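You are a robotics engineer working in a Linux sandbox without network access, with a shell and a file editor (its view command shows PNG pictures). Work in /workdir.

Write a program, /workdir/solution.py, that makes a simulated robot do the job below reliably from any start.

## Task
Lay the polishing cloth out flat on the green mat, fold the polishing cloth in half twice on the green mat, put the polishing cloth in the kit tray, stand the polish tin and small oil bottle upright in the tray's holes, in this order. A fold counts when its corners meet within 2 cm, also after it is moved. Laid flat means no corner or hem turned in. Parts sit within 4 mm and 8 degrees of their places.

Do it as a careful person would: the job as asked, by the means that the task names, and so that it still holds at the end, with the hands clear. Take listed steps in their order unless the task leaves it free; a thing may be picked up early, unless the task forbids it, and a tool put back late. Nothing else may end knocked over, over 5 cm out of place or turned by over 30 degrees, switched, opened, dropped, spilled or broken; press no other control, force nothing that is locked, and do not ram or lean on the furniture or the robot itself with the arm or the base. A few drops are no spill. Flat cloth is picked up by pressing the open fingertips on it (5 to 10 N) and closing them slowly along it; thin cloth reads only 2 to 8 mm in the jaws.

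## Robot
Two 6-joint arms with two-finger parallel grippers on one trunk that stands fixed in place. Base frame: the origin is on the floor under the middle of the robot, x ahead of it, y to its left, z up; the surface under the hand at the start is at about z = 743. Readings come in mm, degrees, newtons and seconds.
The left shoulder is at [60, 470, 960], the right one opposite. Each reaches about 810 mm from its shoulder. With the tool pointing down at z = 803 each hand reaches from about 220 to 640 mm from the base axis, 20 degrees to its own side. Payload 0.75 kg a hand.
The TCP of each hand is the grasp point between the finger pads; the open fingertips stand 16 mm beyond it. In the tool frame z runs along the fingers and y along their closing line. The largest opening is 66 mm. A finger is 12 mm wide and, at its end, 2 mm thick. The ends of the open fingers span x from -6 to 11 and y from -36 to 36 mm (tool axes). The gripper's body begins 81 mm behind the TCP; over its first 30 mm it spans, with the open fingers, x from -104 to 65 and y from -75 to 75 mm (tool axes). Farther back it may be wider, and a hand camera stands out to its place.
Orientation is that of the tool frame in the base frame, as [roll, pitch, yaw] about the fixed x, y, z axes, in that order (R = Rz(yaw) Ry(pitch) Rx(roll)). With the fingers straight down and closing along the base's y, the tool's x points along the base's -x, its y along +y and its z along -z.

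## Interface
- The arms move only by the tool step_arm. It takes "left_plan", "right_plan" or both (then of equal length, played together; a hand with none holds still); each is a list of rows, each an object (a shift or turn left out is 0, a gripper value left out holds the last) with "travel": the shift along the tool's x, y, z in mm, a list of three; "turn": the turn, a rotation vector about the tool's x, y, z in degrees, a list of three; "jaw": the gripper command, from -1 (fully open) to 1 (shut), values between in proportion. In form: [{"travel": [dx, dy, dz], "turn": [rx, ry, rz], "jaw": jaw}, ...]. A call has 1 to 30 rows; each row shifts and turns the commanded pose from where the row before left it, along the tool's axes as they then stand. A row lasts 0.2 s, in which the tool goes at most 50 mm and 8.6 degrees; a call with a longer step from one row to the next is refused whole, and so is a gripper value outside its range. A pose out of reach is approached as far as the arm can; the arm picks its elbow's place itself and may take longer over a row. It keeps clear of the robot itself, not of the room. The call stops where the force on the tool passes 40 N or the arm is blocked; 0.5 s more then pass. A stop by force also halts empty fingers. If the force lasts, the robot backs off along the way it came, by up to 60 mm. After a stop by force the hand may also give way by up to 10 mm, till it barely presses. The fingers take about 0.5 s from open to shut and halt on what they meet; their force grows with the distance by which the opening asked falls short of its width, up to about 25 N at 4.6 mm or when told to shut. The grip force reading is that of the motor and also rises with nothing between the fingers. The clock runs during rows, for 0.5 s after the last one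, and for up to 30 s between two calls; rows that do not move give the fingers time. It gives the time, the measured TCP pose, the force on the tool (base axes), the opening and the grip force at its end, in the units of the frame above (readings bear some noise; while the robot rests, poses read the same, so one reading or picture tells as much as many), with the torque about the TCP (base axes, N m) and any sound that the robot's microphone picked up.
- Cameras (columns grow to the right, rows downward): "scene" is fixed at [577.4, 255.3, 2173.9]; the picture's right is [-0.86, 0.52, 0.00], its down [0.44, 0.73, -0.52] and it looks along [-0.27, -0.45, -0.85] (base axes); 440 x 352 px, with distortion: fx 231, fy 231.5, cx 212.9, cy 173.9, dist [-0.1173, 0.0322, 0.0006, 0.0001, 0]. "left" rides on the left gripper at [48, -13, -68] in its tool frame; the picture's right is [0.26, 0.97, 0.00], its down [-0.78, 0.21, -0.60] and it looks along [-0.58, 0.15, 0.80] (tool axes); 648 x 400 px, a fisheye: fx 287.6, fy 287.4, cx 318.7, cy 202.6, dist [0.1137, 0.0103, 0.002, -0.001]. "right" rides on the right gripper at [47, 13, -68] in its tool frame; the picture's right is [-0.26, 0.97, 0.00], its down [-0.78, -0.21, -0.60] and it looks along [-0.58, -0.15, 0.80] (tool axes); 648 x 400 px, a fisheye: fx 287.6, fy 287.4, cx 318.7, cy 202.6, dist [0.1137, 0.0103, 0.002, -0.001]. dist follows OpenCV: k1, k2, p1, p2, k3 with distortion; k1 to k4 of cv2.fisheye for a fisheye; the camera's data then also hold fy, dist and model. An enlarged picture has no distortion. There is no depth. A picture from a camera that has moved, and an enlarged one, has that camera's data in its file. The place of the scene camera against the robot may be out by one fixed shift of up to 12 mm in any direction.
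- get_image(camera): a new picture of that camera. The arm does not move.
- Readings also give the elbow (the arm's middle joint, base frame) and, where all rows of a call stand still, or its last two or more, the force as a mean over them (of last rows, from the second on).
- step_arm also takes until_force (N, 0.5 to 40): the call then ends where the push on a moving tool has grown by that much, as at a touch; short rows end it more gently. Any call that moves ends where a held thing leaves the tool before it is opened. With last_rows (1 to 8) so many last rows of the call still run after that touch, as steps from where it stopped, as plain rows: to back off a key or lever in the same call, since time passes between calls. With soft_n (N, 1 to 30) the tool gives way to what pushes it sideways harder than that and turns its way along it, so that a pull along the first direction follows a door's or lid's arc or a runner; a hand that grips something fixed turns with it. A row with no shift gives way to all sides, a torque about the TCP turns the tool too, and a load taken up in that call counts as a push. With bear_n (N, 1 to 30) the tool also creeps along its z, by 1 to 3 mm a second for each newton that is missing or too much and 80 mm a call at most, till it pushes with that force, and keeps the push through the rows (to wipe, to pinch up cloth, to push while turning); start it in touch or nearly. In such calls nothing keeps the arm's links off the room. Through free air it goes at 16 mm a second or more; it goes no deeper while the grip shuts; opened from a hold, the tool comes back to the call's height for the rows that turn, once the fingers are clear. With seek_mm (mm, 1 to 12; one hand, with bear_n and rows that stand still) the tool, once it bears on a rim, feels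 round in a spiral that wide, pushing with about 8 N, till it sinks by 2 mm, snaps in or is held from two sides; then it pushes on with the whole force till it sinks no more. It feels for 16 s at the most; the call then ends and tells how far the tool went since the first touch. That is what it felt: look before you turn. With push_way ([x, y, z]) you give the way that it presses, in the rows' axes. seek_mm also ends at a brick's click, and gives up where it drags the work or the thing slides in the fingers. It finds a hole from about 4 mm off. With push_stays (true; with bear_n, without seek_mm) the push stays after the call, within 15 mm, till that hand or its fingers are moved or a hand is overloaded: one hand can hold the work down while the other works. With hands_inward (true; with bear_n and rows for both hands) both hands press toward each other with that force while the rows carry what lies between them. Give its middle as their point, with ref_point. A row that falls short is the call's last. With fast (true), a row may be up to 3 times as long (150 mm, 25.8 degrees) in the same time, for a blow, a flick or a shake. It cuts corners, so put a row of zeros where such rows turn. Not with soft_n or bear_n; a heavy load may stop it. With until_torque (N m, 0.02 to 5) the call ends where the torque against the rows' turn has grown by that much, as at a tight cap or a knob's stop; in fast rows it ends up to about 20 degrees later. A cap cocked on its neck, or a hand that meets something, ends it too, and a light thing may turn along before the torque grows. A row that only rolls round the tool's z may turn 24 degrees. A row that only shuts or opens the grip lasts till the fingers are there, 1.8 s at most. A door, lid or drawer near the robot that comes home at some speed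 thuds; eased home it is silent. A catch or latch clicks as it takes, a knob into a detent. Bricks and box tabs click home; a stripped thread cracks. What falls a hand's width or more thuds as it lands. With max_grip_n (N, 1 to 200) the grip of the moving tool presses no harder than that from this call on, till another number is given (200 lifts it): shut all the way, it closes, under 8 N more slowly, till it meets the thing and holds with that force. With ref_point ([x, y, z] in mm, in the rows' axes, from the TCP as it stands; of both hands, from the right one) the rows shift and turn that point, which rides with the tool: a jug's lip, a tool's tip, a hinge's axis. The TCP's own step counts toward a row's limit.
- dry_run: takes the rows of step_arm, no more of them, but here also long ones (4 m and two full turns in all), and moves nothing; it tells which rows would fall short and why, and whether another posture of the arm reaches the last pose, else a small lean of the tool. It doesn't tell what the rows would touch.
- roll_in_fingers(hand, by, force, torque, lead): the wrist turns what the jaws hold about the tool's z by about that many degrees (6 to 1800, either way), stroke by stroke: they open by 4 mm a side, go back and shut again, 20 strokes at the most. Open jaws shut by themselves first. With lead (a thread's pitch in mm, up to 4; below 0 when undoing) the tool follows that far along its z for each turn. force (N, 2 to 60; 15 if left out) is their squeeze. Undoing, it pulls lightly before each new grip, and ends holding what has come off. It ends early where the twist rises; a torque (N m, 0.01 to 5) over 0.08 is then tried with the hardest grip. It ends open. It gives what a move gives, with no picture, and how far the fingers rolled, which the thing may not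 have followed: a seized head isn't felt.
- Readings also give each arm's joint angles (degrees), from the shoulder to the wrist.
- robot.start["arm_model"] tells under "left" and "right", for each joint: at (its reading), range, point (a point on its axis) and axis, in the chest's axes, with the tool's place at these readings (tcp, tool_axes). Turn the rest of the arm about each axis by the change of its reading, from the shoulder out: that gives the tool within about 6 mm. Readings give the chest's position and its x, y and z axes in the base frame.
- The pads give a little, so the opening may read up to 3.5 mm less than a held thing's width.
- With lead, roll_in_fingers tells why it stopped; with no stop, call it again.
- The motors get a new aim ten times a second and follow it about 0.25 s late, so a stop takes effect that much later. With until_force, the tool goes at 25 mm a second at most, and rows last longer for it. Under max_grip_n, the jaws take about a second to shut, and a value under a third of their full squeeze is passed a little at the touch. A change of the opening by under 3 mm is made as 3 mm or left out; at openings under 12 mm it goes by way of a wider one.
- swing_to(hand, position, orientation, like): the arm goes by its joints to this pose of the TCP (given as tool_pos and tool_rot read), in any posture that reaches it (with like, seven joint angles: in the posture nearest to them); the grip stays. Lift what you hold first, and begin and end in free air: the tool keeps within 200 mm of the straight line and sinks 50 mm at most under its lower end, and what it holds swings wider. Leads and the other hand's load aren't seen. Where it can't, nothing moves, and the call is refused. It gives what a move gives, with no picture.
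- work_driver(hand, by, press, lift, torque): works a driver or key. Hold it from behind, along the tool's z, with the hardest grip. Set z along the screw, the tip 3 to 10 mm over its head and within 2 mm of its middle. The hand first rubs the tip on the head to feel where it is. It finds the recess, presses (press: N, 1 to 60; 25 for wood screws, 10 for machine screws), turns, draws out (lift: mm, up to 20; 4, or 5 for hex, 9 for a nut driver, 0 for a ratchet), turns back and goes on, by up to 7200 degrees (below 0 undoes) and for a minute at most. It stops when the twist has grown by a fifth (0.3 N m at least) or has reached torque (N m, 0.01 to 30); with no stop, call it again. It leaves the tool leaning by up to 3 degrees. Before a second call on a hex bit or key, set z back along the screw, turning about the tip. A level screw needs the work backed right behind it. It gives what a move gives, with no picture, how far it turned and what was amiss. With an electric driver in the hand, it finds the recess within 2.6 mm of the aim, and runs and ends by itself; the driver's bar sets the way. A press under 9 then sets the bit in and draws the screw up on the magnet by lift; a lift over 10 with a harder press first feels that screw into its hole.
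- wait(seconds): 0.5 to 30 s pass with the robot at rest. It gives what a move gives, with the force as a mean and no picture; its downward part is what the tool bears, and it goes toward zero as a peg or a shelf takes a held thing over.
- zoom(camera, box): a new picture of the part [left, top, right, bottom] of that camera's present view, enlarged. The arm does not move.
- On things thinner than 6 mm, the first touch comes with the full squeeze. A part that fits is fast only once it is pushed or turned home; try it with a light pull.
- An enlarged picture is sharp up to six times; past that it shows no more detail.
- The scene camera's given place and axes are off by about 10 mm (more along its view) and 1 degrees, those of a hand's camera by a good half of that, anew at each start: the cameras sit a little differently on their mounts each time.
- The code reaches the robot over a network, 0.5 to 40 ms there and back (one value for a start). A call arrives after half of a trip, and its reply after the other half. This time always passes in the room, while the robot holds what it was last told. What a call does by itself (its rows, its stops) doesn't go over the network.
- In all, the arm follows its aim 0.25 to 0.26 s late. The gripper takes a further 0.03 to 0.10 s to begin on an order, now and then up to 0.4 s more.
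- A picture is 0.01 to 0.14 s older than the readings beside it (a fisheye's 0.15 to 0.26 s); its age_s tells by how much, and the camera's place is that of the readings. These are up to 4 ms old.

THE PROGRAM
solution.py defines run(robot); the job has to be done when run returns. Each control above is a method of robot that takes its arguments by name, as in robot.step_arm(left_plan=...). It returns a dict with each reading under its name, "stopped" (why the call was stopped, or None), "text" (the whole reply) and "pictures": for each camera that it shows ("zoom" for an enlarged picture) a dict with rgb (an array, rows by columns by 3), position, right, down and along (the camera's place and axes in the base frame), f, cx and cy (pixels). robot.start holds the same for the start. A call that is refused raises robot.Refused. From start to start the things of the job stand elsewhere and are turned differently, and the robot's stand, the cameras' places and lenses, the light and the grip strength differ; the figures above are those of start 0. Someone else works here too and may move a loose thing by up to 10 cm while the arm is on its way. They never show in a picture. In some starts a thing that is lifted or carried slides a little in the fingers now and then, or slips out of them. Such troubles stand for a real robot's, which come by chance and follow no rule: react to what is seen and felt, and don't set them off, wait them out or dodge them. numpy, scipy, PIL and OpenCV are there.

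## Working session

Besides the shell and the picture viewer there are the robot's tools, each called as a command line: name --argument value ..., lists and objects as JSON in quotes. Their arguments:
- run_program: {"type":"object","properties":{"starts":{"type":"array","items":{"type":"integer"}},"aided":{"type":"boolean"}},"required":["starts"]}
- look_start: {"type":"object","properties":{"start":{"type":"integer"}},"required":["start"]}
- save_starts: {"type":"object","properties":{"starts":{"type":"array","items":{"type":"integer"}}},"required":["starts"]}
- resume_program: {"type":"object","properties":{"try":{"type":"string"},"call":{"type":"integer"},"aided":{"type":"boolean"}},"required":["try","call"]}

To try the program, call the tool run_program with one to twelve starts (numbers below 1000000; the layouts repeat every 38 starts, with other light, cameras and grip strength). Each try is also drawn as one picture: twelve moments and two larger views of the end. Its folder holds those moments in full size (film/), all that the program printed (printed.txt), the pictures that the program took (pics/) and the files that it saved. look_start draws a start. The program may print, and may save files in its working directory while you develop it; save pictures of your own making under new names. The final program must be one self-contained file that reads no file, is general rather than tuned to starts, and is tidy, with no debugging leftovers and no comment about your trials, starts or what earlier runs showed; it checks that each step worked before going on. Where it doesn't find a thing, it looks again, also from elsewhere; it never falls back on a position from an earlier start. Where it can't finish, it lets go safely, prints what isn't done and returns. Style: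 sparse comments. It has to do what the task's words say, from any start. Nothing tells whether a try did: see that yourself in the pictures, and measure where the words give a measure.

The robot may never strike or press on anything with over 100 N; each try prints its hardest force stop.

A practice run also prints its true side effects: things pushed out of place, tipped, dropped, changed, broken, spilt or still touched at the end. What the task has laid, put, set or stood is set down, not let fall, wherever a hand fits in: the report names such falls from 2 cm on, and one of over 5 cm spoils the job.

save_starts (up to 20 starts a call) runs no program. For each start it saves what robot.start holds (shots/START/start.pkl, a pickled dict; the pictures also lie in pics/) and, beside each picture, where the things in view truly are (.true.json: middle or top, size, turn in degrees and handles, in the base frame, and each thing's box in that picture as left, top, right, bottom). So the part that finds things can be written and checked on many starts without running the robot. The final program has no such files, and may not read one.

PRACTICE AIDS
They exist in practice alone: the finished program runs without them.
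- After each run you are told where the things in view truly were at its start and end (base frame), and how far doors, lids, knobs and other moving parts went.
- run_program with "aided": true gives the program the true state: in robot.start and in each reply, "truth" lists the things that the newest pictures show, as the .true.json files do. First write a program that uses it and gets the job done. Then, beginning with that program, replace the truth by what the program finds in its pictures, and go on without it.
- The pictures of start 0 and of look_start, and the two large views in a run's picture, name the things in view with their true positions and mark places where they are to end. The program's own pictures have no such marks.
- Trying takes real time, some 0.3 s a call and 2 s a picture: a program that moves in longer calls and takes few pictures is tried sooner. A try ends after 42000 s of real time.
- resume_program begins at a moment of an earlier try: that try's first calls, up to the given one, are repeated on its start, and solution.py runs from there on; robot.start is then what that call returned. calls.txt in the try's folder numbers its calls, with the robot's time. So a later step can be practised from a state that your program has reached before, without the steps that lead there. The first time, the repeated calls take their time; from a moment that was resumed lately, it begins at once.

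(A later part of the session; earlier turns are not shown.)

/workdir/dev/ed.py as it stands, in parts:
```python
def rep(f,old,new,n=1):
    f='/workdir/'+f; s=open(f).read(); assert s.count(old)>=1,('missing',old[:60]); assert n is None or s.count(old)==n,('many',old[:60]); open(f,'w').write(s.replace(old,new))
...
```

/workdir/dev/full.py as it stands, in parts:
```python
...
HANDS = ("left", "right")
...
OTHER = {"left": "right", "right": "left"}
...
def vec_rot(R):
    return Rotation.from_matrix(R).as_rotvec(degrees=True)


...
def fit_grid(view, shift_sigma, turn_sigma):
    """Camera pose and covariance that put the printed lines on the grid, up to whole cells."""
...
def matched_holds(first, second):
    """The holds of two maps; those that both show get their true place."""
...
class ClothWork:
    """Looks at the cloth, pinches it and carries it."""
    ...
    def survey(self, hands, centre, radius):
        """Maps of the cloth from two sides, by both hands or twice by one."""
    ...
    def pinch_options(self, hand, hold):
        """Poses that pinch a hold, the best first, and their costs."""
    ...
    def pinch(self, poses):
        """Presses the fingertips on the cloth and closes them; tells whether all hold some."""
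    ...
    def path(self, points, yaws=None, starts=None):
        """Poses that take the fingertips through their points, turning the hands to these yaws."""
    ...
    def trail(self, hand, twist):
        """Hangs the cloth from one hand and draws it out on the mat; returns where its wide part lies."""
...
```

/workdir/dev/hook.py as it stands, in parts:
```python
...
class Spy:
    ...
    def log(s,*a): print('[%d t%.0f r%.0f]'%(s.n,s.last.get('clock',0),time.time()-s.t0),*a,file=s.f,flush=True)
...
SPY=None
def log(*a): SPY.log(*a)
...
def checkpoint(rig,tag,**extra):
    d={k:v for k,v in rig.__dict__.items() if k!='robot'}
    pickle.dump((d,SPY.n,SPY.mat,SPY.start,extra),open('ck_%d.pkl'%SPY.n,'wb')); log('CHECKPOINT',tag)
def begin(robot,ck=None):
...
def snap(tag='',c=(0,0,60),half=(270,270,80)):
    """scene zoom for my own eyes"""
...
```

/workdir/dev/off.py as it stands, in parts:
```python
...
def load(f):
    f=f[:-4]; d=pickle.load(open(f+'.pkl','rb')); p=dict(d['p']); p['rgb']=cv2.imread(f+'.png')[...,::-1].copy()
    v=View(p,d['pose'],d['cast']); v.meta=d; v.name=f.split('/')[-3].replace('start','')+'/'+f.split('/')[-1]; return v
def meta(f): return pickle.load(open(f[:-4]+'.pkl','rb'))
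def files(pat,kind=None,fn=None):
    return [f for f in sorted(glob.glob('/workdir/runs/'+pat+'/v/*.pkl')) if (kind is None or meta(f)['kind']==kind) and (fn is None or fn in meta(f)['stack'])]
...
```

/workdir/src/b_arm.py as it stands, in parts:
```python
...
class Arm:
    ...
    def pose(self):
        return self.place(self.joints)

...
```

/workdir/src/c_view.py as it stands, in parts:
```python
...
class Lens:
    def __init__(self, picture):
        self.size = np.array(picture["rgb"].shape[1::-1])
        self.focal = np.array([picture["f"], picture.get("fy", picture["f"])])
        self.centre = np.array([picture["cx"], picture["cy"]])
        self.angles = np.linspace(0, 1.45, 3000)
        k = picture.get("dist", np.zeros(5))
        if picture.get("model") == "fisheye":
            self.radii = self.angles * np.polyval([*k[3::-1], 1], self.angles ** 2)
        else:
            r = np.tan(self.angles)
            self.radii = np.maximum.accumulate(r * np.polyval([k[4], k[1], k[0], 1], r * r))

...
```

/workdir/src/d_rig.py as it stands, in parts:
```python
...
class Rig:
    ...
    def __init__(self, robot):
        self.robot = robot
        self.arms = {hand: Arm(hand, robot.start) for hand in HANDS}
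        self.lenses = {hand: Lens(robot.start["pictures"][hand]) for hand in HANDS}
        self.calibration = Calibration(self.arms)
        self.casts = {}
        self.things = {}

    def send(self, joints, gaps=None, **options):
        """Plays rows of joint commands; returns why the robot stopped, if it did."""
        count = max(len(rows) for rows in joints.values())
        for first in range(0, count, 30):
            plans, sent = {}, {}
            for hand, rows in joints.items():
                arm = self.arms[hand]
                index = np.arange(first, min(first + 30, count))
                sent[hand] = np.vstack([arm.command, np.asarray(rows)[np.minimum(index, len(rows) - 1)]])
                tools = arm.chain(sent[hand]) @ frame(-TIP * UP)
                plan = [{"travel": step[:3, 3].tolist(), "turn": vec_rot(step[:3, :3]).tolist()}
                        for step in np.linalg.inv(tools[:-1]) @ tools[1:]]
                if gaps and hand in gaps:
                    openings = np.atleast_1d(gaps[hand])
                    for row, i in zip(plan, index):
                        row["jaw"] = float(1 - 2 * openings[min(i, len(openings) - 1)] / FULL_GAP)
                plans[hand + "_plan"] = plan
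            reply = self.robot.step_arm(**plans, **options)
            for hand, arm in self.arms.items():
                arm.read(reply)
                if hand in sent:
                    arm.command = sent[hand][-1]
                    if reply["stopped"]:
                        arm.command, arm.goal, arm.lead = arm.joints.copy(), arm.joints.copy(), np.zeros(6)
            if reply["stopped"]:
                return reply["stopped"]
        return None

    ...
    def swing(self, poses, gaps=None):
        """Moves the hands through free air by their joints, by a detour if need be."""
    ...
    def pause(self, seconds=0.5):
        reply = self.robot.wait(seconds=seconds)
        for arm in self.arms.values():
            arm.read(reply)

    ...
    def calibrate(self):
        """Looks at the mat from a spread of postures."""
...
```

```bash
cd /workdir && cat src/e_clothsight.py src/f_cloth.py; cat dev/hook.py dev/off.py dev/e1.py dev/t7.py dev/ed.py dev/m.py build.sh exp.sh
```

```text
# ---------------------------------------------------------------- seeing the cloth

class ClothMap:
    """A view laid onto the mat's plane at 1 mm a pixel, with the cloth and its hem marked."""

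    HALF = 360
    LEVEL = 2.0

    def __init__(self, view, centre=(0, 0)):
        self.view = view
        self.origin = np.round(centre[:2]) - self.HALF
        places = np.moveaxis(np.mgrid[:2 * self.HALF, :2 * self.HALF], 0, -1) + self.origin
        pixels = view.project(np.dstack([places, np.full(places.shape[:2], self.LEVEL)])).astype(np.float32)
        layers = np.dstack([view.over_red, view.over_blue, view.light]).astype(np.float32)
        self.over_red, self.over_blue, self.light = cv2.split(cv2.remap(layers, pixels, None, cv2.INTER_LINEAR))
        warm = (self.over_blue - self.over_red > 0.72) & (self.over_red < 0.1) & (self.light > 2.9)
        yellow = warm & (self.over_blue > 0.85) & (self.over_red > -0.35)
        labels, count = ndimage.label(warm)
        votes = np.bincount(labels[yellow], minlength=count + 1)
        self.cloth = (votes > max(150, 0.02 * votes.max()))[labels]
        self.bare = ~self.cloth & (self.light > 2.9) & ((self.over_red > 0.3) | (self.light > 4.3))
        self.area = self.cloth.sum()
        redness = -self.over_red / np.maximum(self.over_blue - self.over_red, 0.5)
        self.redness = redness - (np.median(redness[self.cloth]) if self.area else 0)
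        self.hem = np.clip((self.redness - 0.05) / 0.12, 0, 1) * grow(self.cloth, 1)

    def sample(self, layer, points):
        index = np.moveaxis(np.asarray(points) - self.origin, -1, 0)
        return ndimage.map_coordinates(np.asarray(layer, np.float32), index, order=1)

    def points(self):
        return np.argwhere(self.cloth) + self.origin

    def outline(self):
        """The outline at 1 mm steps, anticlockwise, with its inward normals."""
        contours, _ = cv2.findContours(self.cloth.astype(np.uint8), cv2.RETR_EXTERNAL, cv2.CHAIN_APPROX_NONE)
        ring = max(contours, key=cv2.contourArea)[:, 0, ::-1].astype(np.float32)
        ring = ring if cv2.contourArea(ring, True) > 0 else ring[::-1]
        ring = ndimage.gaussian_filter1d(ring, 1.2, axis=0, mode="wrap")
        run = np.r_[0, np.cumsum(norm(np.diff(ring, axis=0)))]
        ring = np.stack([np.interp(np.arange(run[-1]), run, c) for c in ring.T], 1) + self.origin
        return ring, perp(unit(np.roll(ring, -4, 0) - np.roll(ring, 4, 0)))

    def holds(self):
        """Places on the outline to pinch: its tips, and spots along the hem."""
        ring, inward = self.outline()
        depths = np.arange(1, 5)[:, None, None]
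        hem = self.sample(self.hem, ring + depths * inward).max(0)
        bare = self.sample(self.bare, ring - (2 * depths + 2) * inward).max(0)
        ahead, behind = (np.roll(ring, 18 * s, 0) - np.roll(ring, 4 * s, 0) for s in (-1, 1))
        angle = (bearing(behind) - bearing(ahead)) % 360
        sharp = (bearing(np.roll(ring, 9, 0) - ring) - bearing(np.roll(ring, -9, 0) - ring)) % 360
        tips = (sharp == ndimage.minimum_filter1d(sharp, 21, mode="wrap")) & (sharp < 140)
        spots = (np.arange(len(ring)) % 8 == 0) & (np.abs(angle - 175) < 35)
        flaws = np.maximum(self.hem, np.clip(np.hypot(*np.gradient(blur(self.light, 1.0))) / 0.06 - 0.5, 0, 1))
        flaws = np.where(self.cloth, flaws, 1)
        found = []
        for i in np.flatnonzero(tips | spots):
            sides = [np.arange(i + 3 * s, i + 24 * s, s) % len(ring) for s in (-1, 1)]
            if min(bare[side].mean() for side in sides) < 0.5:
                continue
            middle = bearing(ahead[i]) + angle[i] / 2
            fan = heading(middle + np.linspace(-0.4, 0.4, 7) * angle[i]) * np.arange(0, 24, 3)[:, None, None]
            inner = ring[i] + heading(middle) * (12 if tips[i] else 9) + fan
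            hemmed = np.prod([hem[side].mean() for side in sides]) ** 0.5
            square = np.exp(-((angle[i] - 88) / 40) ** 2 - (max(sharp[i] - angle[i] - 12, 0) / 25) ** 2)
            plain = np.exp(-3 * self.sample(flaws, inner).mean())
            found.append(Hold(at(ring[i], self.LEVEL), heading(middle), tips[i], hemmed, tips[i] * hemmed * square, plain))
        return found


class Hold:
    """A place to pinch, with how much it looks like hem, like a corner and like one flat layer."""

    def __init__(self, point, inward, tip, hem, corner, plain):
        self.point, self.inward, self.tip = point, inward, tip
        self.hem, self.corner, self.plain = hem, corner, plain
        self.sure = False


def matched_holds(first, second):
    """The holds of two maps; those that both show get their true place."""
    holds = [first.holds(), second.holds()]
    levels = np.arange(0, 46.0)[:, None]

    def ray(sheet, hold):
        eye = sheet.view.pose[:3, 3]
        return hold.point + (eye - hold.point) * (levels - hold.point[2]) / (eye[2] - hold.point[2])

    pairs = []
    for a, b in itertools.product(*[[hold for hold in side if hold.tip] for side in holds]):
        one, two = ray(first, a), ray(second, b)
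        k = np.argmin(norm(one - two))
        if norm(one[k] - two[k]) < 4.5 and a.inward @ b.inward > 0.6:
            pairs.append((norm(one[k] - two[k]) + 0.1 * k, a, b, (one[k] + two[k]) / 2))
    for _, a, b, point in sorted(pairs, key=lambda pair: pair[0]):
        if not a.sure and b in holds[1]:
            holds[1].remove(b)
            a.point, a.inward, a.sure = point, unit(a.inward + b.inward), True
            for name in ("hem", "corner", "plain"):
                low, high = sorted((getattr(a, name), getattr(b, name)))
                setattr(a, name, 0.3 * low + 0.7 * high)
    for side, other in zip(holds, (second, first)):
        rim = cKDTree(other.outline()[0])
        for hold in side:
            hold.sure = hold.sure or rim.query(hold.point[:2])[0] < 3.5
    return holds[0] + holds[1]
# ---------------------------------------------------------------- handling the cloth

CLOTH = 310.0
DIAGONAL = CLOTH * 2 ** 0.5
PINCH_GAP = 34.0


def ring_of(centre, radius, z=0.0):
    return np.c_[centre[:2] + radius * heading(np.arange(0, 360, 30)), np.full(12, z)]


class ClothWork:
    """Looks at the cloth, pinches it and carries it."""

    def __init__(self, rig):
        self.rig = rig
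        self.arms = rig.arms
        self.centre = np.zeros(2)
        self.radius = 230.0

    def lookout(self, hand, centre, radius, turn=0.0, distance=470.0, others=None):
        """A pose from which the hand sees this patch of the mat past the other arm."""
        rig, arm, other = self.rig, self.arms[hand], self.arms[OTHER[hand]]
        yaws, slants = np.meshgrid(turn + np.arange(-30, 31, 10), np.arange(24, 64, 4))
        poses = rig.viewpoint(hand, at(centre, 0), distance, arm.outward(centre) + yaws.ravel(), slants.ravel(), 125)
        joints = other.solve(others[other.hand]) if others else other.goal
        eyes = (poses @ arm.eye)[:, None, None, :3, 3]
        sights = unit(ring_of(centre, 0.7 * radius)[:, None] - eyes)
        hidden = (norm(np.cross(other.balls(joints) - eyes, sights)) < other.RADII).any(-1).mean(-1)
        room = rig.apart({hand: arm.solve(poses), other.hand: joints})
        cost = slants.ravel() + 0.5 * np.abs(yaws.ravel() - turn) + 60 * hidden + np.maximum(60 - room, 0)
        ok = rig.feasible({hand: poses, **(others or {})})
        return poses[ok][np.argmin(cost[ok])] if ok.any() else None

    def map_from(self, hand, centre, radius):
        view = self.rig.look(hand)
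        sheet = ClothMap(view, centre)
        if sheet.area < 1500:
            return None
        points = sheet.points()
        hull = cv2.convexHull(points[norm(points - centre) < radius + 130].astype(np.float32))
        if hull is None:
            return sheet
        return ClothMap(self.rig.zoom(hand, view, np.vstack([ring_of(p, 22) for p in hull[:, 0]])), centre)

    def survey(self, hands, centre, radius):
        """Maps of the cloth from two sides, by both hands or twice by one."""
        sheets = []
        if len(hands) == 2:
            poses = {"left": self.arms["left"].home}
            for hand in ("right", "left", "right"):
                pose = self.lookout(hand, centre, radius, others={OTHER[hand]: poses[OTHER[hand]]})
                poses[hand] = self.arms[hand].home if pose is None else pose
            self.rig.swing(poses, dict.fromkeys(hands, FULL_GAP))
            sheets = [self.map_from(hand, centre, radius) for hand in hands]
        for turn in (-50, 50) if len(hands) == 1 else ():
            pose = self.lookout(hands[0], centre, radius, turn, 400)
            if pose is not None:
                self.rig.swing({hands[0]: pose}, {hands[0]: FULL_GAP})
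                sheets.append(self.map_from(hands[0], centre, radius))
        return [sheet for sheet in sheets if sheet and sheet.area > 1500]

    def pinch_options(self, hand, hold):
        """Poses that pinch a hold, the best first, and their costs."""
        arm = self.arms[hand]
        turns, tilts = (a.ravel() for a in np.meshgrid(np.arange(-75, 76, 15), np.arange(0, 43, 6)))
        yaws = arm.outward(hold.point) + turns
        sideways = np.abs(heading(yaws) @ hold.inward)
        depth = 8 + 6 * sideways if hold.tip else 3 + 6 * sideways
        points = np.c_[hold.point[:2] + depth[:, None] * hold.inward, 7 * np.sin(np.radians(tilts))]
        poses = hand_pose(points, yaws, tilts)
        away = {OTHER[hand]: self.arms[OTHER[hand]].home}
        ok = np.all([self.rig.feasible({hand: frame(points + z * UP, poses[:, :3, :3]), **away}) for z in (0, 65)], 0)
        ok &= arm.margin(frame(points - 9 * UP, poses[:, :3, :3])) > -1
        cost = (tilts / 60) ** 2 + (turns / 200) ** 2
        order = np.flatnonzero(ok)[np.argsort(cost[ok])]
        return poses[order], cost[order]

    def pinch(self, poses):
        """Presses the fingertips on the cloth and closes them; tells whether all hold some."""
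        rig = self.rig
        rig.swing({hand: shifted(T, 65 * UP) for hand, T in poses.items()}, dict.fromkeys(poses, PINCH_GAP))
        rig.move({hand: shifted(T, 14 * UP) for hand, T in poses.items()}, 90)
        poses = {hand: shifted(T, at((self.arms[hand].target - self.arms[hand].pose)[:2, 3], 0)) for hand, T in poses.items()}
        rig.move({hand: shifted(T, -5 * UP) for hand, T in poses.items()}, 35)
        closing = np.r_[np.linspace(PINCH_GAP, 0, 7)[1:], 0]
        rig.move({hand: shifted(T, -7 * UP) for hand, T in poses.items()}, 1.45, dict.fromkeys(poses, closing))
        rig.move({hand: shifted(T, 20 * UP) for hand, T in poses.items()}, 60)
        return self.holding(poses)

    def holding(self, hands):
        return all(self.arms[hand].gap > 0.4 for hand in hands)

    def path(self, points, yaws=None, starts=None):
        """Poses that take the fingertips through their points, turning the hands to these yaws."""
        ways = {}
        for hand, way in points.items():
            arm = self.arms[hand]
            way = np.vstack([arm.target[:3, 3], way])
            marks = np.linspace(0, len(way) - 1, max(len(way) - 1, 24) + 1)
            marks = np.union1d(marks.round(6), np.arange(len(way)))
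            dense = np.stack([np.interp(marks, np.arange(len(way)), c) for c in way.T], 1)
            turn = np.interp(marks, np.arange(len(way)), np.r_[arm.yaw, np.broadcast_to(yaws[hand] if yaws else arm.yaw, len(way) - 1)])
            poses = arm.reaching(dense, turn)
            left = vec_rot(poses[0, :3, :3].T @ arm.target[:3, :3])
            run = np.r_[0, np.cumsum(norm(np.diff(dense, axis=0)))]
            poses[:, :3, :3] = poses[:, :3, :3] @ rot_vec(left * np.clip(1 - run / 150, 0, 1)[:, None])
            ways[hand] = poses[1:]
        return ways

    def carry(self, points, yaws=None, speed=150.0):
        self.rig.move(self.path(points, yaws), speed, ease=True)
        return self.holding(points)

    def release(self, hands, away=None):
        self.rig.grip(dict.fromkeys(hands, 26))
        self.rig.move({hand: shifted(self.arms[hand].target, 50 * UP) for hand in hands}, 90)

    def trail_plan(self, hand):
        """Where the hand starts and ends to trail the hanging cloth before the other hand."""
        arm, other, side = self.arms[hand], self.arms[OTHER[hand]], SIDE[hand]
        near = max(-170.0, arm.root[0] + 240)
        best = None
        for x0, y0, x1 in itertools.product(np.arange(near, 101, 30), np.arange(-200, 1, 25), np.arange(near, 171, 40)):
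            start, end = np.array([x0, side * y0]), np.array([x1, 195.0 if side > 0 else -260.0])
            height = max(70.0, (DIAGONAL + 50 - norm(end - start)) / 0.75)
            waist = start + 180 * unit(end - start)
            if norm(start - arm.root) < 735 and norm(end - arm.root) < 690 and start[1] < 170:
                cost = max(norm(waist - other.root), 570) + 0.4 * height
                if best is None or cost < best[0]:
                    best = cost, at(start, DIAGONAL + 15), at(end, height), waist
        return best[1:]

    def trail(self, hand, twist):
        """Hangs the cloth from one hand and draws it out on the mat; returns where its wide part lies."""
        arm = self.arms[hand]
        start, end, waist = self.trail_plan(hand)
        here = arm.target[:3, 3]
        yaw = arm.outward((start + end) / 2) + twist
        rise = at(0.6 * here + 0.4 * at(waist, 0), max(here[2], 260))
        self.carry({hand: [rise, at((rise + start) / 2, start[2]), start]}, {hand: [(arm.yaw + yaw) / 2, yaw, yaw]}, 190)
        self.rig.pause(0.5)
        first = start + at(60 * unit((end - start)[:2]), -45)
        self.carry({hand: [first, end]}, speed=130)
        return waist

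    def lay_place(self):
        """Middle of the spread cloth: on the mat and as near the front of the robot as suits."""
        middle = (self.arms["left"].root + self.arms["right"].root) / 2
        free = MAT_HALF - CLOTH / 2 - 28
        return np.clip(middle + [370, 0], -free, free)

    def lay_out(self, span):
        """Hangs the cloth between both hands and draws it onto the mat toward the robot."""
        left, right = (self.arms[hand].target[:3, 3] for hand in HANDS)
        place = self.lay_place()
        top = at(place + [CLOTH / 2 + 45, 0], CLOTH + 15)
        share = np.linspace(0, 1, 13)[1:]
        middles = (left + right) / 2 + (top - (left + right) / 2) * np.c_[share ** 2, share ** 2, np.minimum(1.5 * share, 1)]
        first = bearing(left - right)
        halves = heading(first + wrap(90 - first) * np.minimum(1.5 * share, 1)) / 2
        halves *= np.interp(share, [0, 0.4, 1], [norm(left - right), min(norm(left - right), span - 25), span])[:, None]
        halves = np.c_[halves, 0 * share]
        yaws = {hand: arm.yaw + (-SIDE[hand] * 45 - arm.yaw) * share for hand, arm in self.arms.items()}
        if not self.carry({hand: middles + SIDE[hand] * halves for hand in HANDS}, yaws):
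            return False
        self.rig.pause(0.5)
        way = np.array([top + [-60, 0, -45], at(place + [-CLOTH / 2 + 55, 0], 45), at(place + [-CLOTH / 2 + 8, 0], 10)])
        return self.carry({hand: way + SIDE[hand] * halves[-1] for hand in HANDS}, speed=110)

# ======== development hooks (never part of the final program)
import pickle, time, os, sys, traceback
np.set_printoptions(precision=1,suppress=True,linewidth=200)
class Spy:
    def __init__(s,robot):
        s.r=robot; s.start=robot.start; s.Refused=robot.Refused; s.last=dict(robot.start); s.n=0; s.f=open('log.txt','w'); s.t0=time.time(); s.rig=None; s.mat=None
        os.makedirs('v',exist_ok=True); s.note_truth(robot.start)
    def note_truth(s,r):
        for t in r.get('truth',[]):
            if t['name']=='green mat': s.mat=np.array(t['top'])
    def __getattr__(s,name):
        def f(**k):
            r=getattr(s.r,name)(**k); s.n+=1; s.last.update(r); s.note_truth(r)
            if name in('get_image','zoom'): s.pic=list(r['pictures'].values())[0]
            if r.get('stopped'): s.log('STOP',r['stopped'][:200])
            return r
        return f
    def log(s,*a): print('[%d t%.0f r%.0f]'%(s.n,s.last.get('clock',0),time.time()-s.t0),*a,file=s.f,flush=True)
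    def truth(s,name='polishing cloth',key='own_corners'):
        for t in s.last.get('truth',[]):
            if t['name']==name and key in t:
                v=np.array(t[key]); return v-s.mat if v.ndim and v.shape[-1]==3 and key!='size' else v
SPY=None
def log(*a): SPY.log(*a)
def _dump(kind,hand,view):
    p={k:v for k,v in SPY.pic.items() if k!='rgb'}
    cv2.imwrite('v/%04d_%s.png'%(SPY.n,hand),view.rgb[...,::-1])
    pickle.dump(dict(p=p,pose=view.pose,cast=view.cast,hand=hand,kind=kind,truth=SPY.last.get('truth'),mat=SPY.mat,arms={h:(a.pose,a.gap,a.eye) for h,a in SPY.rig.arms.items()},stack=[f.name for f in traceback.extract_stack()[-7:-2]]),open('v/%04d_%s.pkl'%(SPY.n,hand),'wb'))
_look,_zoom=Rig.look,Rig.zoom
def look_(self,hand,*a,**k):
    arm=self.arms[hand]; before=arm.pose@arm.eye; n=len(self.calibration.shots[hand]); tip=np.linalg.inv(arm.eye)
    v=_look(self,hand,*a,**k); _dump('look',hand,v)
    d=((v.pose-before)@tip)[:3,3]
    if VERB or norm(d)>3 and n>6: log('look',hand,'learnt' if len(self.calibration.shots[hand])>n else 'NOT learnt',d)
    return v
def zoom_(self,hand,*a,**k):
    v=_zoom(self,hand,*a,**k); _dump('zoom',hand,v); return v
Rig.look,Rig.zoom=look_,zoom_
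VERB=False
def checkpoint(rig,tag,**extra):
    d={k:v for k,v in rig.__dict__.items() if k!='robot'}
    pickle.dump((d,SPY.n,SPY.mat,SPY.start,extra),open('ck_%d.pkl'%SPY.n,'wb')); log('CHECKPOINT',tag)
def begin(robot,ck=None):
    global SPY
    SPY=Spy(robot)
    if ck is None: rig=Rig(SPY); extra={}
    else:
        d,SPY.n,SPY.mat,SPY.start,extra=_Un(open('/workdir/runs/'+ck,'rb')).load()
        rig=Rig.__new__(Rig); rig.__dict__.update(d); rig.robot=SPY
    SPY.rig=rig; SPY.extra=extra
    return rig
class _Un(pickle.Unpickler):
    def find_class(s,m,n): return globals()[n] if n in globals() and isinstance(globals()[n],type) and not m.startswith(('numpy','scipy')) else super().find_class(m,n)
import types as _t
_m=_t.ModuleType('devmod'); sys.modules['devmod']=_m
for _k,_v in list(globals().items()):
    if isinstance(_v,type) and _v.__module__==Rig.__module__ and _v is not Rig: _v.__module__='devmod'; setattr(_m,_k,_v)
Rig.__module__='devmod'; _m.Rig=Rig
def snap(tag='',c=(0,0,60),half=(270,270,80)):
    """scene zoom for my own eyes"""
    p=SPY.start['pictures']['scene']; T=SPY.rig.arms['left'].base@camera_frame(p)
    u=Lens(p).pixels(apply(np.linalg.inv(T),np.array(c)+np.array(list(itertools.product((-1,1),repeat=3)))*half))
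    m=u.mean(0); u=m+(u-m)*.72
    r=SPY.zoom(camera='scene',box=[int(x) for x in (*np.maximum(u.min(0),0),*np.minimum(u.max(0),[440,352]))])
    os.makedirs('s',exist_ok=True); cv2.imwrite('s/%04d_%s.png'%(SPY.n,tag),r['pictures']['zoom']['rgb'][...,::-1])
    t=SPY.truth()
    log('snap',tag,None if t is None else t.astype(int).tolist(),SPY.truth(key='lies_open'),'gaps',[a.gap for a in SPY.rig.arms.values()])
import sys,glob,pickle,os,time
sys.path.insert(0,'/workdir'); sys.path.insert(0,'/workdir/dev')
from full import *
from mont import mont
np.set_printoptions(precision=2,suppress=True,linewidth=190)
def load(f):
    f=f[:-4]; d=pickle.load(open(f+'.pkl','rb')); p=dict(d['p']); p['rgb']=cv2.imread(f+'.png')[...,::-1].copy()
    v=View(p,d['pose'],d['cast']); v.meta=d; v.name=f.split('/')[-3].replace('start','')+'/'+f.split('/')[-1]; return v
def meta(f): return pickle.load(open(f[:-4]+'.pkl','rb'))
def files(pat,kind=None,fn=None):
    return [f for f in sorted(glob.glob('/workdir/runs/'+pat+'/v/*.pkl')) if (kind is None or meta(f)['kind']==kind) and (fn is None or fn in meta(f)['stack'])]
def truth(v,name='polishing cloth',key='own_corners'):
    for t in v.meta['truth'] or []:
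        if t['name']==name and key in t:
            x=np.array(t[key]); return x-v.meta['mat'] if x.ndim and x.shape[-1]==3 else x
def line(im,v,a,b,col,n=60):
    for u in v.project(np.linspace(a,b,n)): cv2.circle(im,(int(u[0]),int(u[1])),1,col,-1)
def show(ims,cols,w,h,labels=None,name='a'): cv2.imwrite('/workdir/pics/%s.png'%name,mont(ims,cols,w,h,labels))
def home(rig,h):
    a=rig.arms[h]; p=at(a.root+[270,-SIDE[h]*110],260); return hand_pose(p,a.outward(p),0)
def best(rig,h,p,yaws,tilts=range(0,65,5)):
    for t in tilts:
        for y in yaws:
            T=hand_pose(p,y,t)
            if min(rig.arms[h].margin(T),rig.arms[h].margin(shifted(T,UP*50)),rig.arms[h].margin(shifted(T,UP*-8)))>0: return T
def over(rig,h,p,dist=430):
    a=rig.arms[h]
    o=rig.viewpoint(h,p,dist,a.outward(p),np.arange(20,70,2),row=130); return o[a.margin(o)>0][0]
def survey(rig,p,half=170):
    rig.swing({h:over(rig,h,p) for h in HANDS},dict.fromkeys(HANDS,66)); V={}
    for h in HANDS:
        v=rig.look(h); V[h]=rig.zoom(h,v,p+np.c_[heading(np.arange(0,360,30))*half,np.zeros(12)])
    return V
def run(robot):
    global VERB; VERB=False
    rig=begin(robot); rig.calibrate()
    log('stand',rig.arms['left'].base[:3,3]+SPY.mat,*[a.errors for a in rig.arms.values()])
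    V=survey(rig,at(SPY.truth(key='centre'),0)); C=SPY.truth(); checkpoint(rig,'cal')
    g=np.mgrid[-30:31:2,-30:31:2].reshape(2,-1).T; g=g[norm(g)<30]; opts=[]
    for c in C:
        m=np.ones(len(g),bool)
        for v in V.values():
            u=v.project(c+np.c_[g,np.zeros(len(g))]).astype(int).clip(0,647); m&=v.over_red[u[:,1],u[:,0]]<.1
        d=unit(g[m].mean(0)); p=at(c[:2]+d*14,0); h=min(HANDS,key=lambda h:norm(p[:2]-rig.arms[h].root))
        T=best(rig,h,p,[rig.arms[h].outward(p)])
        if T is not None: opts.append((m.mean(),h,T,d))
    f,h,T,d=min(opts,key=lambda o:o[0]); a=rig.arms[h]; p=T[:3,3]; y0=a.outward(p); log(f,h,p,'rel',wrap(bearing(d)-y0),'tilt',np.degrees(np.arccos(-T[2,2])))
    o=OTHER[h]
    rig.swing({h:shifted(T,UP*50),o:home(rig,o)},{h:32}); rig.look(h)
    rig.move({h:shifted(T,UP*-5)},50,rest=2); log(a.pose[:3,3]-p,a.force)
    rig.look(h)
    rig.grip({h:0},6); log('gap',a.gap,a.force); rig.look(h)
    rig.move({h:[shifted(T,UP*50),hand_pose(at(a.root+heading(y0)*560,250),y0,50),hand_pose(at(a.root+heading(y0)*560,480),y0,60)]},150); rig.pause(1); log('gap',a.gap,a.force); rig.look(h); snap('lift3',(0,0,200),(270,270,300))
    checkpoint(rig,'hang')
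    q=at(a.target[:2,3],200); b=rig.arms[o]; O=rig.viewpoint(o,q,330,b.outward(q),np.arange(80,30,-5),row=150); rig.swing({o:O[b.margin(O)>0][0]}); rig.look(o)
    rig.swing({o:home(rig,o)})
    e=np.array([-130,SIDE[h]*180.]); s=e+unit(np.array([50,0])-e)*330
    rig.move({h:[hand_pose(at(a.root+unit(s-a.root)*700,390),a.outward(s),72),best(rig,h,at(e,25),[a.outward(e)],[20,10,0,30,40])]},150); snap('dragged'); rig.look(h)
    q=at(SPY.truth(key='centre'),0); rig.swing({o:over(rig,o,q)}); v=rig.look(o); rig.zoom(o,v,q+np.c_[heading(np.arange(0,360,30))*200,np.zeros(12)]); checkpoint(rig,'dragged')
from off import *
def ortho(M):
    g=np.moveaxis(np.mgrid[:720,:720],0,-1)+M.origin; v=M.view
    return cv2.remap(v.rgb,v.project(np.dstack([g,np.full((720,720),2.)])).astype(np.float32),None,1)[::-1,::-1,::-1].copy()
def px(M,p): return tuple(int(x) for x in (719-(p[:2]-M.origin))[::-1])
def draw(M,H,half=170):
    im=ortho(M)
    for h in H:
        if h.tip:
            cv2.line(im,px(M,h.point),px(M,h.point[:2]-h.inward*10),(255,255,255) if h.sure else (255,0,0),1)
            if h.corner>.1: cv2.putText(im,'%d/%d z%d'%(h.corner*10,h.plain*10,h.point[2]),px(M,h.point[:2]-h.inward*18+[0,25]),0,.4,(255,255,255) if h.sure else (255,150,0),1,cv2.LINE_AA)
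        elif h.sure and h.hem>.7 and h.plain>.6: cv2.circle(im,px(M,h.point),1,(255,255,0),-1)
    t=truth(M.view)
    for c in ([] if t is None else t): cv2.circle(im,px(M,c),3,(255,0,255),1)
    return im[360-half:360+half,360-half:360+half]
if __name__=='__main__':
    ims=[]
    for d in sorted(glob.glob('/workdir/runs/007_*')):
        V=[load(f) for f in files(d.split('/')[-1],'zoom')[:2]]; c=truth(V[0],key='centre'); t=time.time(); M=[ClothMap(v,c) for v in V]; H=matched_holds(*M); print(time.time()-t)
        ims.append(draw(M[1],H))
    show(ims,3,500,500)
def rep(f,old,new,n=1):
    f='/workdir/'+f; s=open(f).read(); assert s.count(old)>=1,('missing',old[:60]); assert n is None or s.count(old)==n,('many',old[:60]); open(f,'w').write(s.replace(old,new))
def cut(f,a,b,new):
    f='/workdir/'+f; s=open(f).read(); i=s.index(a); j=s.index(b,i+1) if b else len(s); open(f,'w').write(s[:i]+new+s[j:])
def add(f,new): open('/workdir/'+f,'a').write(new)
import sys,glob,cv2,os
sys.path.insert(0,'/workdir')
from mont import mont
# usage: m.py out cols w h files...
out,cols,w,h=sys.argv[1],int(sys.argv[2]),int(sys.argv[3]),int(sys.argv[4])
fs=sys.argv[5:]
cv2.imwrite(out,mont([cv2.imread(f) for f in fs],cols,w,h,[os.path.basename(f)[:-4] for f in fs]))
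#!/bin/bash
# joins the parts into dev/full.py
cd /workdir
python3 - <<'P'
import glob
open('dev/full.py','w').write('\n\n'.join(open(f).read() for f in sorted(glob.glob('src/*.py'))))
P
python3 -m py_compile dev/full.py
#!/bin/bash
# exp.sh file: solution.py = parts + hooks + experiment
cd /workdir; ./build.sh && cat dev/full.py dev/hook.py $1 > solution.py && python3 -m py_compile solution.py
```

```bash
cd /workdir && for s in 0 7 16 9; do echo == $s; cat runs/007_start$s/log.txt | cut -c1-260; done; cat mont.py
```

```text
== 0
[21 t26 r25] stand [ 0.1  2.1 -0.1] [ 0.6  0.1  0.2 -1.7 -0.4  1.8 -2.   1.8  9.5  0.1 -0.1 -0.1 -0.2 -0. ] [ 1.7  0.5 -0.3 -3.9 -0.7 -3.8  1.9  3.1 -1.5  0.4 -0.3 -0.4 -0.   0. ]
[23 t28 r27] look left learnt [ -1.    1.1 -10.7]
[26 t28 r29] CHECKPOINT cal
[26 t28 r29] 0.13916786226685796 right [104.8 -90.7   0. ] rel 165.94215149705798 tilt 20.00000000000001
[28 t31 r32] look right learnt [-2.6  1.   8.8]
[29 t34 r37] [3.6 3.2 4.1] [-10.1  -6.1   9.3]
[31 t42 r67] gap 2.2 [-4.  -2.7  7.8]
[34 t48 r85] gap 2.2 [-4.9 -4.1 -4.8]
[36 t48 r86] snap lift3 [[5, -154, 32], [12, -97, 175], [29, -142, 491], [40, -198, 185]] 0.11 gaps [66.0, 2.2]
[36 t48 r86] CHECKPOINT hang
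[41 t58 r116] snap dragged [[-4, -112, 1], [12, 36, 20], [-123, -172, 38], [68, -31, 15]] 0.28 gaps [66.0, 2.2]
[42 t58 r116] look right learnt [3.3 1.9 4.4]
[44 t61 r126] look left learnt [3.8 6.  1.2]
[45 t61 r127] CHECKPOINT dragged
== 7
[23 t27 r27] stand [ 6.9 -1.1 -0.6] [ 0.  -0.4  0.6  0.6  1.   0.3  5.4  1.1  4.8 -0.1  0.3  0.2  0.3  0. ] [-0.   0.1 -0.1  1.   1.3 -1.1 -4.4 -7.4  1.3  0.1 -0.3 -0.2 -0.1  0. ]
[25 t29 r29] look left learnt [0.3 2.5 3.5]
[28 t29 r31] CHECKPOINT cal
[28 t29 r31] 0.24390243902439024 right [ 3.6 32.3  0. ] rel -39.04576200503078 tilt 0.0
[30 t32 r33] look right learnt [ 1.2 -1.5  3.9]
[31 t35 r43] [ 5.4 -0.1  4.1] [-1.2 -2.1 12.8]
[33 t37 r58] gap 1.5 [-1.4 -3.8 13.3]
[36 t43 r78] gap 1.5 [-4.  -7.  -5.8]
[38 t43 r80] snap lift3 [[-30, 55, 470], [58, 81, 179], [-21, 45, 74], [59, 89, 245]] 0.09 gaps [66.1, 1.5]
[38 t43 r80] CHECKPOINT hang
[40 t46 r88] look left learnt [ 4.6  2.4 -2.1]
[43 t55 r111] snap dragged [[-105, -127, 17], [117, -2, 3], [140, 76, 26], [-70, -105, 1]] 0.36 gaps [66.1, 1.5]
[47 t58 r120] CHECKPOINT dragged
== 16
[21 t26 r25] stand [-0.5  1.9 -0.7] [ 0.2 -0.1  0.2 -1.  -0.2 -2.7  1.  -3.5  3.5 -0.1 -0.1  0.  -0.2 -0. ] [ 1.5  0.4 -0.5 -3.2 -0.6  0.3 -0.8 -0.7 -0.6 -0.5  0.1  0.1 -0.1 -0. ]
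[23 t28 r27] look left learnt [ 2.8  2.1 -5.2]
[26 t28 r29] CHECKPOINT cal
[26 t28 r29] 0.20229555236728838 right [123.  -70.4   0. ] rel 137.59627035898177 tilt 25.000000000000004
[28 t31 r31] look right learnt [-4.4  2.6  9.9]
[29 t33 r34] [3.8 5.3 5.3] [-5.5 -4.   8.8]
[31 t40 r55] gap 2.9 [-8.  -5.5  9.2]
[34 t46 r72] gap 2.6 [-5.6 -3.5 -4.7]
[36 t46 r73] snap lift3 [[5, -116, 30], [91, -113, 177], [48, -135, 478], [109, -133, 181]] 0.11 gaps [65.9, 2.6]
[36 t46 r73] CHECKPOINT hang
[38 t48 r80] look left learnt [ 2.7  5.8 -1.4]
[41 t56 r100] snap dragged [[52, -36, 3], [81, -31, 1], [-125, -176, 22], [71, -76, 3]] 0.31 gaps [65.9, 2.6]
[42 t56 r101] look right learnt [2.1 1.  2.9]
[45 t59 r109] CHECKPOINT dragged
== 9
[21 t26 r25] stand [-1.7 -1.7 -0. ] [-0.8 -0.7  0.7  1.1 -0.5  1.8 -2.3  1.  -3.4  0.3  0.3  0.2  0.2  0.1] [-1.1 -0.4  0.3  4.1 -1.1 -0.2  1.1 -1.9  3.3 -0.4 -0.4 -0.3  0.1 -0. ]
[23 t28 r27] look left learnt [ 0.   1.3 -6.2]
[26 t28 r29] CHECKPOINT cal
[26 t28 r29] 0.16355810616929697 left [143.1 -13.5   0. ] rel -116.41538228711659 tilt 34.999999999999986
[28 t31 r31] look left learnt [-4.9 -0.2  4. ]
[29 t33 r37] [ 4.2 -5.9  6.8] [-9.5  7.8  8.9]
[31 t46 r84] gap 2.1 [-1.1  0.3  6.8]
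[34 t52 r101] gap 2.1 [-6.5  5.  -6.1]
[36 t52 r102] snap lift3 [[-12, 49, 29], [21, 167, 192], [50, 65, 483], [90, 50, 162]] 0.12 gaps [2.1, 66.0]
[36 t52 r102] CHECKPOINT hang
[38 t55 r110] look right learnt [-1.9 -2.8 -0.7]
[41 t63 r130] snap dragged [[54, -28, 1], [6, 32, 2], [-113, 174, 25], [126, 41, 1]] 0.42 gaps [2.1, 66.0]
[45 t66 r140] CHECKPOINT dragged
import pickle, numpy as np, cv2, sys
def mont(ims, cols, w, h, labels=None):
    rows=(len(ims)+cols-1)//cols
    out=np.zeros((rows*h,cols*w,3),np.uint8)
    for i,im in enumerate(ims):
        s=min(w/im.shape[1],h/im.shape[0])
        r=cv2.resize(im,(int(im.shape[1]*s),int(im.shape[0]*s)),interpolation=cv2.INTER_AREA if s<1 else cv2.INTER_CUBIC)
        y,x=(i//cols)*h,(i%cols)*w
        out[y:y+r.shape[0],x:x+r.shape[1]]=r
        if labels: cv2.putText(out,str(labels[i]),(x+3,y+14),0,0.5,(255,0,255),1,cv2.LINE_AA)
    return out
if __name__=='__main__':
    S=[pickle.load(open(f'shots/{i}/start.pkl','rb')) for i in range(38)]
    cv2.imwrite('pics/m_scene0.png',mont([s['pictures']['scene']['rgb'][...,::-1] for s in S[:20]],5,400,300,list(range(20))))
    cv2.imwrite('pics/m_scene1.png',mont([s['pictures']['scene']['rgb'][...,::-1] for s in S[20:]],5,400,300,list(range(20,38))))
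    cv2.imwrite('pics/m_right0.png',mont([s['pictures']['right']['rgb'][...,::-1] for s in S[:20]],5,400,260,list(range(20))))
```

```bash
cd /workdir && ./build.sh && cat > dev/t8.py <<'E'
from off import *
for s in (0,7,16,9):
    fs=files('007_start%d'%s)
    for i,f in enumerate(fs):
        m=meta(f)
        if m['kind']=='zoom':
            v=load(f); l=load(fs[i-1]); h=m['hand']
            r=fit_grid(v,10,3)
            print(s,f[-14:],'age',l.meta['p'].get('age_s'),m['p'].get('age_s'),'zoomfit-lookfit',None if r is None else ((r[0]-l.pose)[:3,3],vec_rot(r[0][:3,:3]@l.pose[:3,:3].T)), 'read move',np.array(m['p']['position'])-l.meta['p']['position'])
E
cd dev && python3 t8.py; sed -n 1,30p ../runs/007_start0/calls.txt | cut -c1-150
```

```text
0 /0024_left.pkl age 0.189 0.193 zoomfit-lookfit (array([-1.23,  0.47,  8.26]), array([-1.34, -1.26, -0.04])) read move [0.1 0.  0. ]
0 0026_right.pkl age 0.228 0.235 zoomfit-lookfit (array([ 0.89, -0.81,  0.18]), array([ 0.  ,  0.11, -0.02])) read move [-0.1  0.   0.2]
0 /0045_left.pkl age 0.185 0.192 zoomfit-lookfit (array([-3.39, -6.01, -1.71]), array([-0.06, -0.08, -1.08])) read move [ 0.2 -0.3  0.1]
7 /0026_left.pkl age 0.257 0.231 zoomfit-lookfit (array([-0.54, -1.49, -3.84]), array([-0.75, -0.14, -1.08])) read move [-0.1 -0.1 -0.4]
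7 0028_right.pkl age 0.174 0.168 zoomfit-lookfit (array([ 0.23, -1.09, -0.82]), array([ 0.02,  0.01, -0.04])) read move [0. 0. 0.]
7 /0047_left.pkl age 0.246 0.249 zoomfit-lookfit (array([ 0.09,  0.17, -0.89]), array([-0.41,  0.06, -0.62])) read move [ 0.   0.  -0.2]
16 /0024_left.pkl age 0.176 0.17 zoomfit-lookfit (array([-2.86, -1.01,  4.47]), array([-0.37, -0.4 , -0.19])) read move [0.  0.  0.1]
16 0026_right.pkl age 0.237 0.227 zoomfit-lookfit (array([ 0.72, -1.  , -0.37]), array([ 0.07,  0.06, -0.02])) read move [0.  0.1 0. ]
16 /0045_left.pkl age 0.194 0.181 zoomfit-lookfit (array([-0.05,  0.61,  0.23]), array([-0.21, -0.11,  0.12])) read move [ 0.1 -0.1  0.2]
9 /0024_left.pkl age 0.187 0.166 zoomfit-lookfit (array([-1.85, -0.64,  5.42]), array([-0.3 , -0.36, -0.17])) read move [-0.3  0.   0.8]
9 0026_right.pkl age 0.206 0.199 zoomfit-lookfit (array([ 0.89, -0.61, -0.22]), array([-0.01,  0.1 , -0.  ])) read move [0. 0. 0.]
9 0045_right.pkl age 0.2 0.216 zoomfit-lookfit (array([ 0.2 , -1.32, -0.77]), array([-0.01,  0.09,  0.  ])) read move [0.2 0.2 0. ]
1 3.0 s step_arm
2 3.0 s get_image
3 3.2 s get_image
4 6.2 s step_arm
5 6.2 s get_image
6 6.3 s get_image
7 10.0 s step_arm
8 10.1 s get_image
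9 10.3 s get_image
10 15.2 s step_arm
11 15.2 s get_image
12 15.4 s get_image
13 18.7 s step_arm
14 18.7 s get_image
15 18.9 s get_image
16 22.6 s step_arm
17 22.6 s get_image
18 22.8 s get_image
19 26.2 s step_arm
20 26.2 s get_image
21 26.4 s get_image
22 28.3 s step_arm
23 28.3 s get_image
24 28.5 s zoom
25 28.6 s get_image
26 28.7 s zoom
27 31.3 s step_arm
28 31.3 s get_image
29 33.6 s step_arm
30 33.6 s get_image
```

```bash
cd /workdir && python3 - <<'E'
import sys; sys.path.insert(0,'dev')
from ed import *
rep('src/c_view.py','np.array([picture["cx"], picture["cy"]])','np.array([picture["cx"], picture["cy"]]) - 0.5')
rep('src/d_rig.py','''        self.things = {}
''','''        self.things = {}
        self.at_rest = True
''')
rep('src/d_rig.py','''            reply = self.robot.step_arm(**plans, **options)
''','''            reply = self.robot.step_arm(**plans, **options)
            self.at_rest = False
''')
rep('src/d_rig.py','''        reply = self.robot.wait(seconds=seconds)
''','''        reply = self.robot.wait(seconds=seconds)
        self.at_rest = True
''')
rep('src/d_rig.py','''        arm = self.arms[hand]
        picture = self.robot.get_image''','''        arm = self.arms[hand]
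        if not self.at_rest:
            self.pause()
        picture = self.robot.get_image''')
E
./build.sh; cd dev; python3 t8.py | grep right
```

```text
0 0026_right.pkl age 0.228 0.235 zoomfit-lookfit (array([ 0.99, -0.82,  0.06]), array([-0.04,  0.12, -0.03])) read move [-0.1  0.   0.2]
7 0028_right.pkl age 0.174 0.168 zoomfit-lookfit (array([ 0.29, -1.13, -0.92]), array([-0.03,  0.02, -0.06])) read move [0. 0. 0.]
16 0026_right.pkl age 0.237 0.227 zoomfit-lookfit (array([ 0.82, -1.03, -0.48]), array([ 0.03,  0.07, -0.03])) read move [0.  0.1 0. ]
9 0026_right.pkl age 0.206 0.199 zoomfit-lookfit (array([ 0.96, -0.57, -0.33]), array([-0.06,  0.1 , -0.02])) read move [0. 0. 0.]
9 0045_right.pkl age 0.2 0.216 zoomfit-lookfit (array([ 0.29, -1.33, -0.95]), array([-0.06,  0.09, -0.01])) read move [0.2 0.2 0. ]
```

```bash
cd /workdir/dev && cat > t8.py <<'E'
from off import *
for off in (0,0.5,1.0):
  D=[]
  for s in (0,7,16,9,11,14):
    fs=files('007_start%d'%s)
    for i,f in enumerate(fs):
        m=meta(f)
        if m['kind']=='zoom' and m['hand']=='right':
            v=load(f); l=load(fs[i-1]); v.lens.centre+=off; l.lens.centre+=off
            r=fit_grid(v,10,3); q=fit_grid(l,10,3)
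            if r and q: D.append(np.r_[(r[0]-q[0])[:3,3]@q[0][:3,:3],vec_rot(q[0][:3,:3].T@r[0][:3,:3])])
  print(off,np.median(D,0),np.std(D,0))
E
python3 t8.py
```

```text
0 [-1.06 -0.11  0.02  0.03  0.09  0.04] [1.86 5.07 3.9  0.09 0.33 0.35]
0.5 [-1.13 -0.05  0.08  0.06  0.05  0.04] [2.65 3.64 2.97 0.09 0.34 0.34]
1.0 [-1.14 -0.07  0.15  0.1   0.01  0.04] [2.66 0.9  0.82 0.09 0.34 0.34]
```

```bash
cd /workdir && python3 - <<'E'
import sys; sys.path.insert(0,'dev')
from ed import *
rep('src/c_view.py','np.array([picture["cx"], picture["cy"]]) - 0.5','np.array([picture["cx"], picture["cy"]])')
E
python3 - <<'E'
import json
for t in json.load(open('/workdir/shots/0/pics/000_scene.true.json')):
    print(t)
E
```

```text
time_s
things
```

```bash
cd /workdir && python3 - <<'E'
import json
for t in json.load(open('/workdir/shots/0/pics/000_scene.true.json'))['things']:
    print(str(t)[:900])
E
```

```text
{'name': 'polishing cloth', 'centre': [527.0, -31.0, 758.0], 'corners': [[610.0, -138.0, 755.0], [555.0, 87.0, 744.0], [487.0, 74.0, 751.0], [528.0, -156.0, 755.0]], 'top_z': 797.0, 'own_corners': [[487.0, 74.0, 751.0], [524.0, -35.0, 744.0], [611.0, -105.0, 747.0], [472.0, 26.0, 749.0]], 'lies_open': 0.24, 'box': [182, 242, 217, 280]}
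{'name': 'green mat', 'top': [493.0, -19.0, 743.0], 'size': [476.0, 456.0], 'yaw': -90.0}
{'name': 'kit tray', 'top': [414.0, -404.0, 745.0], 'size': [220.0, 220.0], 'yaw': -90.0}
{'name': 'polish tin', 'centre': [313.0, 280.0, 754.0], 'size': [55.0, 55.0, 28.0], 'yaw': -92.0, 'tilt': 0, 'foot_top_z': [740.0, 768.0], 'box': [257, 282, 267, 293]}
{'name': 'small oil bottle', 'centre': [448.0, 271.0, 777.0], 'size': [32.0, 32.0, 75.0], 'yaw': 172.0, 'tilt': 0, 'foot_top_z': [740.0, 815.0], 'box': [238, 296, 244, 303]}
{'name': 'kit tray', 'centre': [453.0, -404.0, 755.0], 'size': [232.0, 310.0, 30.0], 'yaw': -90.0, 'tilt': 0, 'foot_top_z': [740.0, 770.0], 'box': [157, 180, 207, 231]}
```

View /workdir/start0/pics/000_scene.png

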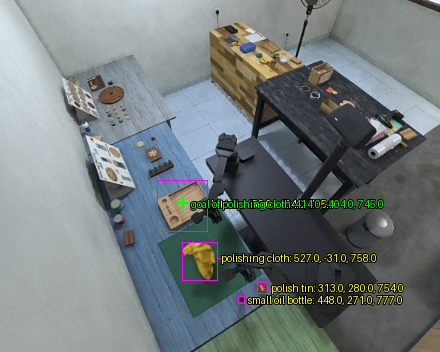

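```bash
cd /workdir && cat >> dev/hook.py <<'E'
def true_things(rig):
    for t in SPY.start.get('truth',[]):
        if 'foot_top_z' in t and t['name'] in('polish tin','small oil bottle'): rig.things[t['name']]=((np.array(t['centre'])-SPY.mat)[:2],np.array(t['size'][:2])/2,t['foot_top_z'][1]-743)
    rig.things['tray']=(np.array([-40,-385.]),np.array([155,116.]),27)
def guarded(f):
    def run(robot):
        try: f(robot)
        except Exception as e:
            log(traceback.format_exc()); print('EXC',repr(e)[:200])
    return run
E
cat > dev/e2.py <<'E'
@guarded
def run(robot):
    rig=begin(robot); rig.calibrate(); true_things(rig); W=ClothWork(rig)
    log('stand',rig.arms['left'].base[:3,3]+SPY.mat)
    S=W.survey(HANDS,np.zeros(2),230); H=matched_holds(*S); checkpoint(rig,'cal')
    opts=[]
    for k in H:
        if k.tip and k.corner>.1:
            for h in HANDS:
                T,c=W.pinch_options(h,k)
                if len(T): opts.append((k.corner*(.5+.5*k.plain)+.3*k.sure-.3*c[0]-.01*k.point[2],h,T[0],k))
    s,h,T,k=max(opts,key=lambda o:o[0]); o=OTHER[h]; log(h,s,k.__dict__)
    rig.swing({o:rig.arms[o].home})
    log('pinch',W.pinch({h:T}),rig.arms[h].gap); checkpoint(rig,'pinched')
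    for tw in (0,70,-70,140):
        w=W.trail(h,tw); snap('trail%d'%tw)
        W.survey([o],w,200); checkpoint(rig,'trailed')
        rig.swing({o:rig.arms[o].home})
E
./exp.sh dev/e2.py
```

```text
(no output)
```

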